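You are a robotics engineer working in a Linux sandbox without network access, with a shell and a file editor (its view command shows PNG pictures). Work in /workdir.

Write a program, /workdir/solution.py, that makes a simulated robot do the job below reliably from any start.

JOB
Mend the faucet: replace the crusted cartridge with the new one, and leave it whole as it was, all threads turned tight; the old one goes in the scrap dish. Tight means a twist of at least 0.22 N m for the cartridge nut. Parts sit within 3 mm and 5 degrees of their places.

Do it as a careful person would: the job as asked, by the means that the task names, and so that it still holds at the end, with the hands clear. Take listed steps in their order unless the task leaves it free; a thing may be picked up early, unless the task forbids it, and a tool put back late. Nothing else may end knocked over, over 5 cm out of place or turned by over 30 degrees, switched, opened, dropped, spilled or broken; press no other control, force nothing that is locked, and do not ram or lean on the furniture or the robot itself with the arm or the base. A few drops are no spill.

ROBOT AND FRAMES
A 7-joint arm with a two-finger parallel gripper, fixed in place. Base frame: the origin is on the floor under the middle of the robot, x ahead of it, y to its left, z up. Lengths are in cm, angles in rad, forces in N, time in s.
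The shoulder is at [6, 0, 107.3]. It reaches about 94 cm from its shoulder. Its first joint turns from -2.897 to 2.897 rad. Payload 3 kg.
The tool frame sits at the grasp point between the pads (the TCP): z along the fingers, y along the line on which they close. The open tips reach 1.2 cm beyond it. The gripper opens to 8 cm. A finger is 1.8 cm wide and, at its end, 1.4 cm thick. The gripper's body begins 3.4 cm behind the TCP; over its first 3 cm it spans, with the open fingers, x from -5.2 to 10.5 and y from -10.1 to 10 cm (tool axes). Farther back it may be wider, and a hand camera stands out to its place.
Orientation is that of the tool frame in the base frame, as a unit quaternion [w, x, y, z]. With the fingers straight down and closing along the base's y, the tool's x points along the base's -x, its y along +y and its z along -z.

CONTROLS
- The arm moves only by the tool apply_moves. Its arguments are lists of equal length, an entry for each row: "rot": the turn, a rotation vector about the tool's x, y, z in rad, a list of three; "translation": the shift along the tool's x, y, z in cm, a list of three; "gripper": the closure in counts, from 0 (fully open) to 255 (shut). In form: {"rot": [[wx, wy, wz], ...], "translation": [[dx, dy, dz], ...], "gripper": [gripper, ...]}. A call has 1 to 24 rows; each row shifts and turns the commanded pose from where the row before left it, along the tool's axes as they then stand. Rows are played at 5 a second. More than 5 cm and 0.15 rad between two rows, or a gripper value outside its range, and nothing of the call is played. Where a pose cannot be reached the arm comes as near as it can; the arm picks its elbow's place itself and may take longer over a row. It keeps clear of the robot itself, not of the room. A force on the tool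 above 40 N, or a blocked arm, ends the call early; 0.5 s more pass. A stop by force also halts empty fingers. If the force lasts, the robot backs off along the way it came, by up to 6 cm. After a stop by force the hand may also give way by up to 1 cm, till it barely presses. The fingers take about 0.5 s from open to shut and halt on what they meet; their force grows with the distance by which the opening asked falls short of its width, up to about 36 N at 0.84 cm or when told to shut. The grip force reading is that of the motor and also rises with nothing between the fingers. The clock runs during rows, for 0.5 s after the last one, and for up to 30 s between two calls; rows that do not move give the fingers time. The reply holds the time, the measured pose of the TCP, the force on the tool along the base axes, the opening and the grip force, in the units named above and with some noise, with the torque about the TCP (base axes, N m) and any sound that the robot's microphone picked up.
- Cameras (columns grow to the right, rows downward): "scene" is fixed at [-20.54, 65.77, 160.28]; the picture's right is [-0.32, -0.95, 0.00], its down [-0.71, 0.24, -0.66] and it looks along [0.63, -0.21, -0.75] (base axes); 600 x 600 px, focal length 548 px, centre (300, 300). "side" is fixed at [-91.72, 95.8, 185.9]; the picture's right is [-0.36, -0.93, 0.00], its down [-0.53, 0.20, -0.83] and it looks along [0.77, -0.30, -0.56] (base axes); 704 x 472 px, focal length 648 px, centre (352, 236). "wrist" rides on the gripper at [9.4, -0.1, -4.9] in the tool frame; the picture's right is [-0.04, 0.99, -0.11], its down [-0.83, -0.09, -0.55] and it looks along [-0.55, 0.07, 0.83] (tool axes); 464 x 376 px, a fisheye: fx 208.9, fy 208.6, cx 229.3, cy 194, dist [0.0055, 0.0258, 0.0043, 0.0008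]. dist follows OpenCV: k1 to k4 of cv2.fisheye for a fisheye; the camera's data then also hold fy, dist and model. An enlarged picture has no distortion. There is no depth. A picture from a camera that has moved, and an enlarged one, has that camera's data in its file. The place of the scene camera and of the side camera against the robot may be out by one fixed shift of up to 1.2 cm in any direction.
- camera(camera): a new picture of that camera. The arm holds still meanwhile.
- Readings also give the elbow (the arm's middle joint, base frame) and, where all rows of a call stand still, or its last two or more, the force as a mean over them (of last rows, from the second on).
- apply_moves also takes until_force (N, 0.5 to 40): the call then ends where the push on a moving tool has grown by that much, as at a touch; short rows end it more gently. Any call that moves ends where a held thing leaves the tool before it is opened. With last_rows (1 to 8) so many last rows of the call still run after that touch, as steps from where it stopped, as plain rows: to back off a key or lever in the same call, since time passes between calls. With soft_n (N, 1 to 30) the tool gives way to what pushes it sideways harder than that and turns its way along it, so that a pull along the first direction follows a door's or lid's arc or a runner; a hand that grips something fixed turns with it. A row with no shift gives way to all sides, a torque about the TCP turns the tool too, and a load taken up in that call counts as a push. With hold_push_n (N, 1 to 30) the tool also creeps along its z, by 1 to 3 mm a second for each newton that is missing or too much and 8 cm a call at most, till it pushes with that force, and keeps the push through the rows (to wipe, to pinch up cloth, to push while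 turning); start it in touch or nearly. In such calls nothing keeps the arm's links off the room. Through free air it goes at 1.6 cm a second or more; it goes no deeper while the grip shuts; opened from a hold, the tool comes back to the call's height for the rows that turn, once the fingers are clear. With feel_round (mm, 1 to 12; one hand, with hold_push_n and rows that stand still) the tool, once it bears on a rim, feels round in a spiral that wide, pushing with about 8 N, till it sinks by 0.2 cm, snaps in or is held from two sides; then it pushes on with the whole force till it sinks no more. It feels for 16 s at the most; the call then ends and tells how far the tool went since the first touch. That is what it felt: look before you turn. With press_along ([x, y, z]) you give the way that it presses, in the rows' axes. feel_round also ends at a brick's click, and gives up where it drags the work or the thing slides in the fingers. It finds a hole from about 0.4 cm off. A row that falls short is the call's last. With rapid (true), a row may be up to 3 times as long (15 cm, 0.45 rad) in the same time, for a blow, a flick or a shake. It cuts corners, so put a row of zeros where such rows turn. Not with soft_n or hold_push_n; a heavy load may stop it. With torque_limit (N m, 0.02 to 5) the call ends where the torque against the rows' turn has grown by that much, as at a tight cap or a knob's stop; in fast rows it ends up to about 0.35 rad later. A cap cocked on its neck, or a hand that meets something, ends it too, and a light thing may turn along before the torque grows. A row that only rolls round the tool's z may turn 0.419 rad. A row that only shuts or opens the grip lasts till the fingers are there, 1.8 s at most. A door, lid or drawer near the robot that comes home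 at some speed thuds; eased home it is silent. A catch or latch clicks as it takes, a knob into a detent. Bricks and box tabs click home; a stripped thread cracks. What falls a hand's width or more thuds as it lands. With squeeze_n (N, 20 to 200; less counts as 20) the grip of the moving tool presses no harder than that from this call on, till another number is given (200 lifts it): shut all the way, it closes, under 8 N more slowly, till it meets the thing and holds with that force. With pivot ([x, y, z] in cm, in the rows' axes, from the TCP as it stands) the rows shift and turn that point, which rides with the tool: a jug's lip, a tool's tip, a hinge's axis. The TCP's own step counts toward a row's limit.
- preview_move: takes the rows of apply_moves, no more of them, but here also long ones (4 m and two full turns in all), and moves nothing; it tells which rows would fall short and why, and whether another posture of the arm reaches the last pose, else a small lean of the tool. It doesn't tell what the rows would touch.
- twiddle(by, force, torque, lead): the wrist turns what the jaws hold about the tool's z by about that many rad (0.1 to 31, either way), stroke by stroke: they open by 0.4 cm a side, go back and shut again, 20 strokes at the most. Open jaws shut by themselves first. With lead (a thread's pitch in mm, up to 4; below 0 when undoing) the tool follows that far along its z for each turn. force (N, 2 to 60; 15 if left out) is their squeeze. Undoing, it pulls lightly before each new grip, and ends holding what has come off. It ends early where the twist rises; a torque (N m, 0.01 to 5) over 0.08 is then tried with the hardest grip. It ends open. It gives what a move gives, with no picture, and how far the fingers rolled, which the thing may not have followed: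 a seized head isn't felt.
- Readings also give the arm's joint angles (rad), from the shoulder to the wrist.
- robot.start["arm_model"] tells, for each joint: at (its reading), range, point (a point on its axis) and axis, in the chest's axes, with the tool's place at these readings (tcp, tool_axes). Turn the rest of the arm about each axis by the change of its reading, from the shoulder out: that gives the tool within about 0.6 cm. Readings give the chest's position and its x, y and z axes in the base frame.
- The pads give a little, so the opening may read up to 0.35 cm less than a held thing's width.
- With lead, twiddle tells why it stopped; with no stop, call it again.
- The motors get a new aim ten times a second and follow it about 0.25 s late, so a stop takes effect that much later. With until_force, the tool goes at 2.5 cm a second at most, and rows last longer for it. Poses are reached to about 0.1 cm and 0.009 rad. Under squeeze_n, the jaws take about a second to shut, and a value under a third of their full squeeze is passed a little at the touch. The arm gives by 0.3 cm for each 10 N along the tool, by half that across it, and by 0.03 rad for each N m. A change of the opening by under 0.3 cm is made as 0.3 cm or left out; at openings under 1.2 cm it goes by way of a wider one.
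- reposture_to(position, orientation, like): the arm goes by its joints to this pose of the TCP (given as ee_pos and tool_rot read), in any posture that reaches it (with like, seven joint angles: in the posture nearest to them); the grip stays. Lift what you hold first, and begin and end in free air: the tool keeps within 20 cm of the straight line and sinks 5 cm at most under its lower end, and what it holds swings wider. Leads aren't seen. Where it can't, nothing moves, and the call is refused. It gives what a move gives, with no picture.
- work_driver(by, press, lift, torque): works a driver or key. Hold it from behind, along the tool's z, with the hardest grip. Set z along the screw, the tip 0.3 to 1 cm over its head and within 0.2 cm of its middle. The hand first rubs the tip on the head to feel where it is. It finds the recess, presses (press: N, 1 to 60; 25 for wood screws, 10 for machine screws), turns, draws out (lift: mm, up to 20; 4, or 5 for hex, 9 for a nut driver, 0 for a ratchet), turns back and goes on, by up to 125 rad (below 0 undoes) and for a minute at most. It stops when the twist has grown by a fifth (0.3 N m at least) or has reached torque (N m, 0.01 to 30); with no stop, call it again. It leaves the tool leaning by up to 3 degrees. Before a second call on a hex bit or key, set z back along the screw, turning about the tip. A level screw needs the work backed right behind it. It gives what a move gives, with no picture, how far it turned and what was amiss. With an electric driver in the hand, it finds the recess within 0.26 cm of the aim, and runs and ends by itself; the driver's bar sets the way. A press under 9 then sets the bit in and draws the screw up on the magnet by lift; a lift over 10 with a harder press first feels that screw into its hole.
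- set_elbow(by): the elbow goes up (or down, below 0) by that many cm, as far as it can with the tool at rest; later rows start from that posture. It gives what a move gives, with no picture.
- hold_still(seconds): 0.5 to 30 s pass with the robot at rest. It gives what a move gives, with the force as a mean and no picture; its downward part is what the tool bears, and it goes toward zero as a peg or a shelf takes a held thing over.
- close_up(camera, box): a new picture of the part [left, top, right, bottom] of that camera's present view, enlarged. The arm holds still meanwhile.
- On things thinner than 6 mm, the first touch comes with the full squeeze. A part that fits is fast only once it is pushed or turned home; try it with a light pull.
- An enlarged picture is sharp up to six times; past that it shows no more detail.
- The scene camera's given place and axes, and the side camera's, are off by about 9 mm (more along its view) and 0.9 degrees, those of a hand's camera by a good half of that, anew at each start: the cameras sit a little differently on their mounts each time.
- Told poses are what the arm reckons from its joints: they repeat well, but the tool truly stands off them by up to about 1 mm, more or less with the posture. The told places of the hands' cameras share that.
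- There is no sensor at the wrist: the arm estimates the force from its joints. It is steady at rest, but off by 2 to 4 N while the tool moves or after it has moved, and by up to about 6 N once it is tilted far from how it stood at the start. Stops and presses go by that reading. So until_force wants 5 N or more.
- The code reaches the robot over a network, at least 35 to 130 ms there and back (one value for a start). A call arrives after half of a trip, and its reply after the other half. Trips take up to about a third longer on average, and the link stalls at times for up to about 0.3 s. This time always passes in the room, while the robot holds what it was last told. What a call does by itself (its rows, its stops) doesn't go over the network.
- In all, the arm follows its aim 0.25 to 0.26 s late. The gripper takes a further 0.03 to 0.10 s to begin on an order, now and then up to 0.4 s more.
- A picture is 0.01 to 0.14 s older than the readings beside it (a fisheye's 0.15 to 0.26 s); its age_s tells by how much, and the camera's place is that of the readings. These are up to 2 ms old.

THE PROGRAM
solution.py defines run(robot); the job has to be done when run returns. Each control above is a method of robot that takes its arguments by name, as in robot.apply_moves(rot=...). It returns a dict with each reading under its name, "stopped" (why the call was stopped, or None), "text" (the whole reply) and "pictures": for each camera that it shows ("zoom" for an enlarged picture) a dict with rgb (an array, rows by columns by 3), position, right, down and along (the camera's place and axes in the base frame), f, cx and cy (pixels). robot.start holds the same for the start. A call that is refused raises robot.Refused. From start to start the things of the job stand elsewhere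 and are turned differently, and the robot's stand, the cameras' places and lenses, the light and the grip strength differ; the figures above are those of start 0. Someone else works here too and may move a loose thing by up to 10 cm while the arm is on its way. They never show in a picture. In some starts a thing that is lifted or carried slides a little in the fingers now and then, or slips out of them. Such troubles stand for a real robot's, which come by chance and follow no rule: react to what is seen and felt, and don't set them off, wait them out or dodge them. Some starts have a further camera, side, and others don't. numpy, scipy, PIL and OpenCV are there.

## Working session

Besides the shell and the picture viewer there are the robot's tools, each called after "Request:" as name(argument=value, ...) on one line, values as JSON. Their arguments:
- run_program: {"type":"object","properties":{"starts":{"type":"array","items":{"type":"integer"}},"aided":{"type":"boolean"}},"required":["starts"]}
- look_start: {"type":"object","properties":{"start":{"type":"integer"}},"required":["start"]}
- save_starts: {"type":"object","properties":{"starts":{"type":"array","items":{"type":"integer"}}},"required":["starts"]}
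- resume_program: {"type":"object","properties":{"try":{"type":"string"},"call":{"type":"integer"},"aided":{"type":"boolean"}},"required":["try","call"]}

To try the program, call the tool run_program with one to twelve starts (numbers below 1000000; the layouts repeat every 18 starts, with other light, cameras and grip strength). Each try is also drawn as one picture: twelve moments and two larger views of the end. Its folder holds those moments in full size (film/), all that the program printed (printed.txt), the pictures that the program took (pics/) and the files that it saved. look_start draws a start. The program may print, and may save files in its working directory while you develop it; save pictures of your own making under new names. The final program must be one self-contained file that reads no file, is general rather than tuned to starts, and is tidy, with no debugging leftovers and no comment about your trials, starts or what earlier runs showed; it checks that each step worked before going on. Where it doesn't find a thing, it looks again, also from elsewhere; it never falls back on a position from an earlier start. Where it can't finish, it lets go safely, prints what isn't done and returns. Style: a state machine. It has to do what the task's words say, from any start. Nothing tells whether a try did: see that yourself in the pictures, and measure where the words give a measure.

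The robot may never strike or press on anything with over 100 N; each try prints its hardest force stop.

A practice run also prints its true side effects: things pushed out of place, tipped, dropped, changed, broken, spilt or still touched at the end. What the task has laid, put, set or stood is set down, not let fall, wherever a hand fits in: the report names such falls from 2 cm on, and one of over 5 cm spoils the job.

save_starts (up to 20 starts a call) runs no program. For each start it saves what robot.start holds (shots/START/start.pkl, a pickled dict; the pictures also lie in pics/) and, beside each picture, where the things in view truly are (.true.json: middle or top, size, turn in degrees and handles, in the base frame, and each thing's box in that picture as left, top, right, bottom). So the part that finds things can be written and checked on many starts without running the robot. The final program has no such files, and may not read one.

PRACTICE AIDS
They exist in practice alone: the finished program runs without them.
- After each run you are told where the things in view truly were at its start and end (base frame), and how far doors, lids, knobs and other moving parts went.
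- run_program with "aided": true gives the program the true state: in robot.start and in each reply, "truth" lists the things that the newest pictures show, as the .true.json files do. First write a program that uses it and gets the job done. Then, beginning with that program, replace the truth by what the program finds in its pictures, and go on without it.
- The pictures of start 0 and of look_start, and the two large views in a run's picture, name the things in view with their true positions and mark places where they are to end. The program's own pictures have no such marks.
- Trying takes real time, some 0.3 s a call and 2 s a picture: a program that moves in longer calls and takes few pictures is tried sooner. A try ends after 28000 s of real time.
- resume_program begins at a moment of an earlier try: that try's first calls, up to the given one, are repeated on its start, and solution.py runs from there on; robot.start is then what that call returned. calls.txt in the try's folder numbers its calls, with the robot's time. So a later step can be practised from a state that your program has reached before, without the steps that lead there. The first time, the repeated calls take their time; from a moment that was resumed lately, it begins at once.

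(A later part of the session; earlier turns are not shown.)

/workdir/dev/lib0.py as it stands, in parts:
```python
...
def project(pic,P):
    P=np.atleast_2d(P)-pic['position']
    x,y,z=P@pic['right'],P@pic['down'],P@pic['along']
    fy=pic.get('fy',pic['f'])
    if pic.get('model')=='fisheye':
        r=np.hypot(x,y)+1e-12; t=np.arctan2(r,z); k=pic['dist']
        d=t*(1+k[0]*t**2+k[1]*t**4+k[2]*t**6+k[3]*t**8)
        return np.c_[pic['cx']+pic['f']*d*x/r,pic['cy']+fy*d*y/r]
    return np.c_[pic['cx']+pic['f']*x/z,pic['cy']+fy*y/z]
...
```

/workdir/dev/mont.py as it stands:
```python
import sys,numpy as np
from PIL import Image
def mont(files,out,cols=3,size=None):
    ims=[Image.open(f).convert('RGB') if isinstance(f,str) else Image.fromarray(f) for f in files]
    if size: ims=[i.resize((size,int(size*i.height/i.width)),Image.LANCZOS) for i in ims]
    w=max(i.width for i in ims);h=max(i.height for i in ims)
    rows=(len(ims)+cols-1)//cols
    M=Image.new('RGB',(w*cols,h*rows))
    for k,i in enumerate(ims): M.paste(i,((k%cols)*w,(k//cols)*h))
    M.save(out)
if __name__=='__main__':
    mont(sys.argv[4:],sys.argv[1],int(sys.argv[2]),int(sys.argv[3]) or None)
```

View /workdir/dev/a.png

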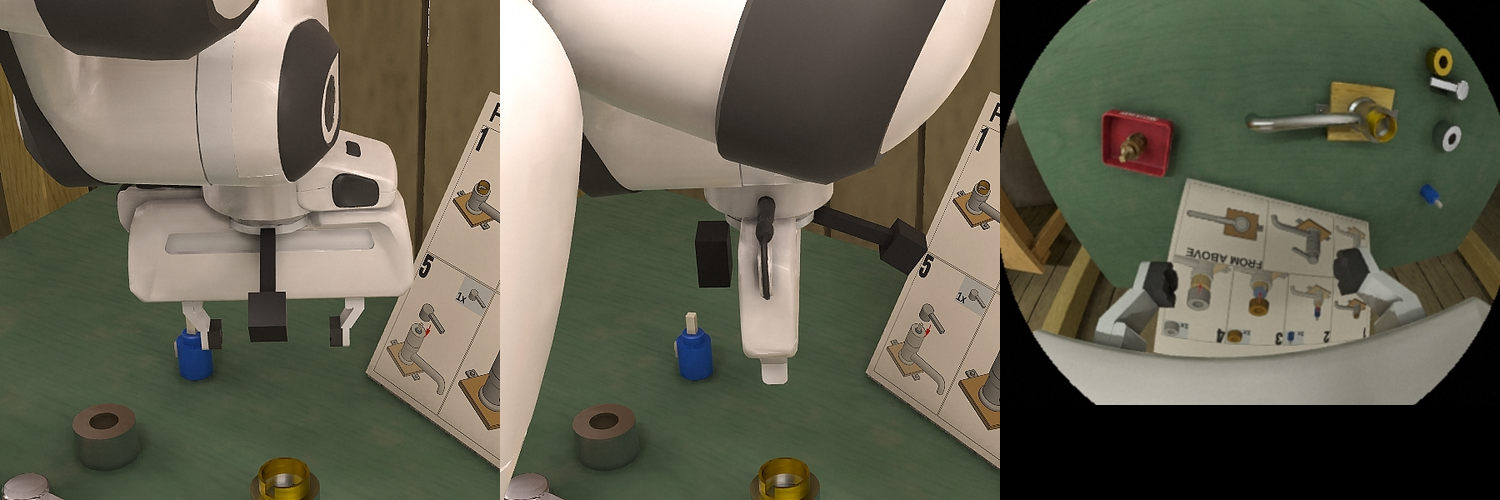

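```bash
cd /workdir; mkdir -p src; cat > src/a_geometry.py <<'E'
import math
from dataclasses import dataclass
from enum import Enum, auto
from functools import cached_property

import cv2
import numpy as np
from scipy import ndimage
from scipy.spatial.transform import Rotation

# ---------------------------------------------------------------- geometry
# Lengths are in cm and angles in rad. A pose is a 4 x 4 matrix, or a stack of them.

UP = np.array([0.0, 0.0, 1.0])


def unit(v):
    return v / (np.linalg.norm(v, axis=-1, keepdims=True) + 1e-12)


def wrap(angle):
    return (angle + math.pi) % (2 * math.pi) - math.pi


def pose(place=(0, 0, 0), turn=(0, 0, 0)):
    """The pose (or poses) with this place and this rotation vector."""
    place, turn = np.broadcast_arrays(np.asarray(place, float), np.asarray(turn, float))
    out = np.zeros(place.shape[:-1] + (4, 4))
    axes = Rotation.from_rotvec(turn.reshape(-1, 3).copy()).as_matrix()
    out[..., :3, :3] = axes.reshape(place.shape[:-1] + (3, 3))
    out[..., :3, 3] = place
    out[..., 3, 3] = 1
    return out


def inverse(frame):
    return np.linalg.inv(frame)


def placed(frame, points):
    """Points given in a frame, as seen from outside that frame."""
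    return points @ np.swapaxes(frame[..., :3, :3], -1, -2) + frame[..., None, :3, 3]


def raised(frame, height):
    return pose(height * UP) @ frame


def turn_between(a, b):
    """The shortest rotation vector that takes direction a to direction b."""
    axis = np.cross(a, b)
    return unit(axis) * math.atan2(np.linalg.norm(axis), np.dot(a, b))


def heading(frame):
    return math.atan2(frame[1, 0], frame[0, 0])


def tilt(frame):
    return math.acos(np.clip(frame[2, 2], -1, 1))


def level(angle):
    return np.array([math.cos(angle), math.sin(angle), 0.0])


def flat_distance(a, b):
    return np.linalg.norm(np.asarray(a)[..., :2] - np.asarray(b)[..., :2], axis=-1)


def disc(middle, radius, step):
    """A level grid of points round a middle."""
    line = np.arange(-round(radius / step), round(radius / step) + 1) * step
    x, y = (v.ravel() for v in np.meshgrid(line, line))
    keep = np.hypot(x, y) <= radius + 1e-6
    return np.c_[x[keep], y[keep], np.zeros(keep.sum())] + middle


class Solid:
    """A box, or a cylinder along its own z, given by its frame and half sizes."""

    def __init__(self, frame, half, is_round, rounding=0.0):
        self.frame, self.half = frame, np.asarray(half, float)
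        self.is_round, self.rounding = is_round, rounding
        self.inward = inverse(frame)

    def distance(self, points):
        p = np.abs(placed(self.inward, points))
        if self.is_round:
            over = np.stack([np.hypot(p[..., 0], p[..., 1]), p[..., 2]], -1) - self.half[1:]
        else:
            over = p - self.half
        return np.linalg.norm(np.maximum(over, 0), axis=-1) + np.minimum(over.max(-1), 0)

    def hides(self, points, eye, margin):
        """Which lines from the points to the eye pass through the solid, grown by margin."""
        half = self.half + margin - 0.35 * self.rounding
        p = placed(self.inward, points)
        d = placed(self.inward, eye[None]) - p + 1e-9
        ends = np.stack([(-half - p) / d, (half - p) / d])
        first, last = ends.min(0), ends.max(0)
        if self.is_round:
            a = (d[:, :2] ** 2).sum(1)
            b = (p[:, :2] * d[:, :2]).sum(1)
            root = np.sqrt(np.maximum(b * b - a * ((p[:, :2] ** 2).sum(1) - half[0] ** 2), 0))
            first[:, :2] = ((-b - root) / a)[:, None]
            last[:, :2] = ((-b + root) / a)[:, None]
        return np.maximum(first.max(1), 0) < np.minimum(last.min(1), 1)


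class Shape:
    """A thing as a set of solids, with marks along the edges that a camera may see.

    A mark holds its point, the edge's direction, the normals of the two faces that meet
    there (zero along the flank of a cylinder) and the radius to which the edge is rounded.
    """

    def __init__(self, spacing):
        self.spacing = spacing
        self.solids = []
        self.marks = np.zeros((0, 13))

    def _mark(self, frame, points, along, face_a, face_b, rounding):
        vectors = [np.broadcast_to(v, points.shape) @ frame[:3, :3].T
                   for v in (along, face_a, face_b)]
        rows = np.hstack([placed(frame, points), *vectors, np.full((len(points), 1), rounding)])
        self.marks = np.vstack([self.marks, rows])

    def _spread(self, length):
        count = max(1, round(length / self.spacing))
        return (np.arange(count) + 0.5) / count - 0.5

    def rim(self, radius, z, facing=1, outward=1, rounding=0.0):
        angles = 2 * math.pi * self._spread(2 * math.pi * radius)
        radial = np.c_[np.cos(angles), np.sin(angles), 0 * angles]
        points = radial * (radius - rounding) + UP * (z - facing * rounding)
        self._mark(pose(), points, np.cross(UP, radial), facing * UP, outward * radial, rounding)
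        return self

    def rod(self, radius, start, end, rounding=0.0, marked=True):
        start, end = np.asarray(start, float), np.asarray(end, float)
        length = np.linalg.norm(end - start)
        frame = pose((start + end) / 2, turn_between(UP, end - start))
        self.solids.append(Solid(frame, (radius, radius, length / 2), True, rounding))
        for side in (UP, -UP) if marked else ():
            points = np.outer(self._spread(length) * (length - 2 * rounding), UP)
            self._mark(frame, points, side, 0.0, 0.0, radius)
        return self

    def drum(self, radius, foot, top, rounding=0.0):
        self.rod(radius, foot * UP, top * UP, rounding)
        return self.rim(radius, top, rounding=rounding).rim(radius, foot, facing=-1)

    def block(self, middle, size, turn=(0, 0, 0), rounding=0.0, marked=True):
        frame, half, axes = pose(middle, turn), np.asarray(size) / 2, np.eye(3)
        self.solids.append(Solid(frame, half, False, rounding))
        core = half - rounding
        for i, j, k in ((0, 1, 2), (1, 2, 0), (2, 0, 1)) if marked else ():
            for a in (axes[j], -axes[j]):
                for b in (axes[k], -axes[k]):
                    points = (np.outer(2 * self._spread(size[i]), axes[i]) + a + b) * core
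                    self._mark(frame, points, axes[i], a, b, rounding)
        return self

    def add(self, other, frame=None, scale=1.0):
        """Take in another shape, scaled and then placed."""
        frame = pose() if frame is None else frame
        for s in other.solids:
            own = s.frame.copy()
            own[:3, 3] *= scale
            self.solids.append(Solid(frame @ own, s.half * scale, s.is_round, s.rounding * scale))
        m = other.marks
        self._mark(frame, m[:, :3] * scale, m[:, 3:6], m[:, 6:9], m[:, 9:12], m[:, 12:] * scale)
        return self

    def scaled(self, scale):
        return Shape(self.spacing).add(self, scale=scale)

    def distance(self, points):
        return np.min([s.distance(points) for s in self.solids], axis=0)

    def hides(self, points, eye, margin=-0.04):
        return np.any([s.hides(points, eye, margin) for s in self.solids], axis=0)

    @cached_property
    def skin(self):
        """Points spread over the solids' surfaces."""
        out = []
        for s in self.solids:
            lines = [np.linspace(-h, h, 2 + int(h)) for h in s.half]
            if s.is_round:
                ring = [s.half[0] * level(a) for a in np.arange(12) * math.pi / 6]
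                points = np.array([p + z * UP for p in ring for z in lines[2]])
            else:
                points = np.stack(np.meshgrid(*lines), -1).reshape(-1, 3)
                points = points[(np.abs(points) > s.half - 1e-6).any(1)]
            out.append(placed(s.frame, points))
        return np.vstack(out)

    def outline(self, eyes, every=1):
        """For each eye: the edge points, the edges' directions and weights (0 if unseen)."""
        marks = self.marks[::every]
        point, along, face_a, face_b = (marks[:, i:i + 3] for i in (0, 3, 6, 9))
        rounding = marks[:, 12]
        sight = eyes[..., None, :] - point
        across = sight - (sight * along).sum(-1, keepdims=True) * along
        reach = np.linalg.norm(across, axis=-1) + 1e-9
        across /= reach[..., None]
        side = np.cross(along, across)
        side *= np.where((side * (face_a + face_b)).sum(-1, keepdims=True) < -1e-9, -1, 1)
        near = np.minimum(rounding / reach, 1)[..., None]
        edge = point + rounding[:, None] * (near * across + np.sqrt(1 - near ** 2) * side)
        a, b = (sight * face_a).sum(-1) > 0, (sight * face_b).sum(-1) > 0
        seen = np.where(face_a.any(1), np.where(rounding > 0, a ^ b, a | b), reach > rounding)
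        return edge, along, seen * reach / np.linalg.norm(sight, axis=-1)


@dataclass(eq=False)
class Thing:
    name: str
    shape: Shape
    frame: np.ndarray = None

    @property
    def place(self):
        return self.frame[:3, 3]

    @property
    def skin(self):
        return placed(self.frame, self.shape.skin)

    def distance(self, points):
        return self.shape.distance(placed(inverse(self.frame), points))

    def hides(self, points, eye, margin):
        inward = inverse(self.frame)
        return self.shape.hides(placed(inward, points), placed(inward, eye[None])[0], margin)


E
cat > src/c_vision.py <<'E'
# ------------------------------------------------------------------ vision

EDGE_BINS = 12


class Mount:
    """How a camera truly sits, relative to where its data say it does."""

    def __init__(self):
        self.error = pose()


class View:
    """One picture with its camera, and the things (the hand) that block its sight."""

    def __init__(self, picture, mount=None, blockers=()):
        self.rgb = np.asarray(picture["rgb"])
        self.size = np.array(self.rgb.shape[1::-1])
        self.told = pose(picture["position"])
        self.told[:3, :3] = np.column_stack([picture[k] for k in ("right", "down", "along")])
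        self.focal = np.array([picture["f"], picture.get("fy", picture["f"])])
        self.centre = np.array([picture["cx"], picture["cy"]]) - 0.5
        self.fisheye = picture["dist"] if picture.get("model") == "fisheye" else None
        self.mount = mount or Mount()
        self.blockers = list(blockers)

    @property
    def frame(self):
        return self.told @ self.mount.error

    @property
    def eye(self):
        return self.frame[:3, 3]

    def lens(self, local):
        """Pixels of points given in the camera's own frame."""
        xy, z = local[..., :2], local[..., 2:]
        if self.fisheye is None:
            return self.centre + self.focal * xy / np.maximum(z, 1e-3)
        radius = np.linalg.norm(xy, axis=-1, keepdims=True) + 1e-9
        angle = np.arctan2(radius, z)
        bent = angle * np.polyval([*self.fisheye[::-1], 1], angle ** 2)
        return self.centre + self.focal * xy * bent / radius

    def project(self, points):
        return self.lens(placed(inverse(self.frame), points))

    def index(self, pixels):
        """Rows and columns of these pixels, and which of them lie in the picture."""
        whole = np.rint(np.clip(pixels, 0, self.size - 1)).astype(np.int32)
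        inside = ((whole > 1) & (whole < self.size - 2)).all(-1)
        if self.fisheye is not None:
            inside &= np.linalg.norm(pixels - self.centre, axis=-1) < 0.49 * self.size[0]
        return whole[..., 1], whole[..., 0], inside

    def sample(self, image, points):
        """The image's values where these points show, and which of them show at all."""
        rows, columns, inside = self.index(self.project(points))
        return image[rows, columns], inside

    def open_to(self, points, others=(), margin=0.15):
        """Which points are hidden neither by the hand nor by these other things."""
        free = np.ones(len(points), bool)
        for thing in (*self.blockers, *others):
            free &= ~thing.hides(points, self.eye, margin)
        return free

    @cached_property
    def edges(self):
        """Edge points, and for each direction and pixel the nearest one that runs that way."""
        tone = np.log(cv2.GaussianBlur(self.rgb.astype(np.float32), (0, 0), 1.0) + 25)
        grey = tone.mean(2, keepdims=True)
        hue = cv2.GaussianBlur(tone - grey, (0, 0), 0.7)
        tone = np.dstack([grey, hue])
        gx, gy = (cv2.Sobel(tone, cv2.CV_32F, *d, scale=1 / 8) for d in ((1, 0), (0, 1)))
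        xx, yy, xy = (gx * gx).sum(2), (gy * gy).sum(2), (gx * gy).sum(2)
        angle = 0.5 * np.arctan2(2 * xy, xx - yy)
        strength = np.sqrt((xx + yy + np.hypot(xx - yy, 2 * xy)) / 2)
        floor = max(2.6 * np.percentile(strength[strength > 0], 35), 0.007)
        normal = np.dstack([np.cos(angle), np.sin(angle)])
        slope = (normal * np.minimum(strength / floor * 100, 30000)[..., None]).astype(np.int16)
        thin = cv2.Canny(slope[..., 0].copy(), slope[..., 1].copy(), 100, 200, L2gradient=True)
        rows, columns = np.nonzero(thin)
        n = normal[rows, columns]
        before, on, after = (
            ndimage.map_coordinates(strength, [rows + k * n[:, 1], columns + k * n[:, 0]],
                                    order=1, mode="nearest") for k in (-1, 0, 1))
        offset = (after - before) / np.maximum(2 * (2 * on - before - after), 1e-6)
        points = np.c_[columns, rows] + np.clip(offset, -0.7, 0.7)[:, None] * n
        points = np.vstack([points, [-1e4, -1e4]])
        nearest = np.full((EDGE_BINS, *thin.shape), len(points) - 1, np.int32)
        for k in range(EDGE_BINS):
            off_course = np.abs(wrap(2 * (angle[rows, columns] - k * math.pi / EDGE_BINS))) / 2
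            chosen = np.flatnonzero(off_course < 0.3)
            if len(chosen):
                blank = np.ones(thin.shape, np.uint8)
                blank[rows[chosen], columns[chosen]] = 0
                labels = cv2.distanceTransformWithLabels(blank, cv2.DIST_L2, 5,
                                                         labelType=cv2.DIST_LABEL_PIXEL)[1]
                nearest[k] = chosen[labels - 1]
        return points, nearest

    def match(self, shape, frames, every=1):
        """Pair the shape's outline, in each of these frames, with the picture's edges."""
        relative = inverse(self.frame) @ frames
        edge, along, weight = shape.outline(inverse(relative)[..., :3, 3], every)
        local = placed(relative, edge)
        pixels = self.lens(local)
        run = self.lens(placed(relative, edge + 0.02 * along)) - pixels
        normal = unit(run[..., ::-1] * [-1, 1])
        angle = np.arctan2(normal[..., 1], normal[..., 0])
        bins = np.rint(angle * EDGE_BINS / math.pi).astype(np.int32) % EDGE_BINS
        rows, columns, inside = self.index(pixels)
        points, nearest = self.edges
        depth = local[..., 2] if self.fisheye is None else np.linalg.norm(local, axis=-1)
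        return Match(edge, pixels, normal, points[nearest[bins, rows, columns]],
                     np.abs(depth) / self.focal[0], weight, inside)


@dataclass
class Match:
    edge: np.ndarray        # outline points in the shape's frame
    pixels: np.ndarray      # where they would show
    normal: np.ndarray
    found: np.ndarray       # the nearest edge point that runs the same way
    pixel_size: np.ndarray
    weight: np.ndarray
    inside: np.ndarray

    def closeness(self, tolerance):
        miss = np.linalg.norm(self.found - self.pixels, axis=-1)
        return np.exp(-0.5 * miss ** 2 / ((tolerance / self.pixel_size) ** 2 + 1))


def rough_scores(shape, frames, views, tolerance, marks=130):
    """For many frames at once, the share of the outline that the pictures bear out."""
    every = max(1, round(len(shape.marks) / marks))
    scores = np.zeros(len(frames))
    for start in range(0, len(frames), 1000):
        for view in views:
            m = view.match(shape, frames[start:start + 1000], every)
            hits = (m.weight * m.inside * m.closeness(tolerance)).sum(-1)
            scores[start:start + 1000] += hits / (m.weight.sum(-1) + 1e-6)
    return scores / len(views)


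def visible_match(shape, frame, view, others):
    """A match in which hidden parts of the outline carry no weight."""
    m = view.match(shape, frame)
    eye = placed(inverse(frame), view.eye[None])[0]
    m.weight = (m.weight * m.inside * ~shape.hides(m.edge, eye)
                * view.open_to(placed(frame, m.edge), others, margin=-0.04))
    return m


def score(shape, frame, views, others=(), tolerance=0.05):
    """The share of the visible outline that lies on edges in the pictures."""
    matches = [visible_match(shape, frame, view, others) for view in views]
    hits = sum((m.weight * m.closeness(tolerance)).sum() for m in matches)
    return hits / max(sum(m.weight.sum() for m in matches), 10)


def nudged(frame, step):
    """The frame shifted and turned about its own origin, along the outer axes."""
    origin = pose(frame[..., :3, 3])
    return origin @ pose(step[..., :3], step[..., 3:6]) @ inverse(origin) @ frame


def refine(shape, frame, views, freedom, others=(), size_freedom=0.0, mount=None,
           tolerances=(0.25, 0.18, 0.12, 0.09, 0.06, 0.04, 0.04)):
    """Least-squares fit of the outline to the edges; returns the frame and the size factor.

    freedom is how far each of the frame's six coordinates may be off. With a mount, the
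    camera's seat is fitted along with them.
    """
    seat = (0.4,) * 3 + (0.008,) * 3 if mount else (0.0,) * 6
    spread = np.array([*freedom, size_freedom, *seat])
    free = np.flatnonzero(spread)
    total, size = np.zeros(13), 1.0
    for tolerance in tolerances:
        sized = shape.scaled(size) if size_freedom else shape
        matches = [visible_match(sized, frame, view, others) for view in views]

        def misses(step):
            out = []
            for view, m in zip(views, matches):
                relative = inverse(view.frame @ pose(step[7:10], step[10:])) @ nudged(frame, step)
                pixels = view.lens(placed(relative, m.edge * (1 + step[6])))
                out.append(((pixels - m.found) * m.normal).sum(1) * m.pixel_size)
            return np.concatenate(out)

        weight = np.concatenate([m.weight * m.closeness(tolerance) for m in matches]) / 0.1 ** 2
        miss = misses(np.zeros(13))
        slope = np.column_stack([(misses(1e-4 * np.eye(13)[i]) - miss) / 1e-4 for i in free])
        prior = spread[free] ** -2.0
        step = np.zeros(13)
        step[free] = -np.linalg.solve(slope.T * weight @ slope + np.diag(prior),
                                      slope.T @ (weight * miss) + prior * total[free])
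        total += step
        frame, size = nudged(frame, step), size * (1 + step[6])
        if mount:
            mount.error = mount.error @ pose(step[7:10], step[10:])
    return frame, size


E
cat > dev/load.py <<'E'
import glob,pickle,json,sys,time
from PIL import Image
sys.path.insert(0,'/workdir/dev')
from mont import mont
for f in sorted(glob.glob('/workdir/src/[a-z]_*.py')): exec(compile(open(f).read(),f,'exec'))
np.set_printoptions(precision=3,suppress=True,linewidth=170)
def overlay(view,items,k=1,edges=True,others=()):
    im=cv2.resize(view.rgb,None,fx=k,fy=k,interpolation=cv2.INTER_CUBIC).copy()
    if edges:
        p=np.rint((view.edges[0][:-1]+.5)*k-.5).astype(int).clip(0,np.array(im.shape[1::-1])-1); im[p[:,1],p[:,0]]=(255,255,255)
    for shape,frame in items:
        m=visible_match(shape,frame,view,others); c=m.closeness(.05)
        for p,w,cc in zip(m.pixels,m.weight,c):
            if w>0: cv2.circle(im,tuple(int(round((v+.5)*k-.5)) for v in p),2,(0,255,255) if cc>.5 else (255,0,0),-1)
    return im
E
cat > dev/dims.py <<'E'
exec(open('/workdir/dev/load.py').read())
D=pickle.load(open('/workdir/runs/017_start16/dims.pkl','rb'))
mount=Mount(); V={}
for tag,pic,t in D: V.setdefault(tag,[]).append(View(pic,mount))
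S=1.045
def shroud(d): return Shape(.3).drum(d[0],0,d[1]).rim(d[2],d[1],outward=-1)
def cart(d): return Shape(.25).drum(d[0],0,d[1]).rod(d[2],d[1]*UP,d[3]*UP).rim(d[2],d[3]).block((0,0,(d[4]+d[5])/2),(d[6],d[6],d[5]-d[4]),rounding=.07).block((0,-d[7]+.2,d[8]),(d[9],.4,d[10]),rounding=.07)
def lever(d): return Shape(.3).drum(d[0],0,d[1],d[2]).block((d[3],0,d[4]),(d[5],d[6],d[7]),(0,-d[8]/5,0),rounding=d[9])
def body(d): return (Shape(.4).block((d[0],0,d[3]/2),(d[1],d[2],d[3])).rim(d[4],d[5]).rod(d[6],(0,0,1.3),(0,0,5)).rod(d[7],(0,0,5.5),(0,0,d[8])).rim(d[7],d[8])
    .drum(d[9],d[8],d[10]).rim(d[11],d[10],outward=-1).rod(d[12],(2.6,0,d[13]),(13,0,d[14])).block((d[0]+d[15],0,.1),(d[16],d[17],.2)).block((d[0]-d[15],0,.1),(d[16],d[17],.2)))
R=math.radians
M={'shroud':[shroud,[2.72,3.43,1.2],pose((21.4,63.9,73.5))],'nut':[shroud,[2.33,2.3,1.15],pose((15.6,49.3,73.5))],
 'new':[cart,[1.67,3.55,1.05,4.45,4.6,6.5,.85,1.97,2.3,.48,1.8],pose((31.4,75.4,73.5),(0,0,R(-117)))],
 'lever':[lever,[2,2.6,.3,5.5,2.3,7.2,1.3,.6,.2,.15],pose((13.92,57.15,73.5),(0,0,R(-48)))],
 'body':[body,[0,10.5,8.4,.6,2.8,.8,2.35,2.72,6.33,1.97,7.75,1.77,1,3,5.5,6.2,2,2],pose((34.6,46.2,73.5),(0,0,R(-48)))]}
if __name__=='__main__':
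    f,d,F=M['shroud']
    F,_=refine(f(d).scaled(S),F,V['shroud'],(.05,.05,0,0,0,0),mount=mount,tolerances=(.6,.5,.4,.3,.2,.15,.1,.06,.04)); print(F[:3,3],mount.error,score(f(d).scaled(S),F,V['shroud']))
    mont([overlay(V[k][i],[(M[k][0](M[k][1]).scaled(S),M[k][2])]) for k,i in (('shroud',0),('nut',1),('new',0),('lever',0),('lever',1),('body',0),('body',1),('body',2))],'dev/a.png',4)
E
python3 dev/dims.py
```

```text
[21.431 63.934 73.5  ] [[ 1.    -0.001  0.002  0.134]
 [ 0.001  1.     0.003  0.159]
 [-0.002 -0.003  1.    -0.342]
 [ 0.     0.     0.     1.   ]] 0.8407466051258864
```

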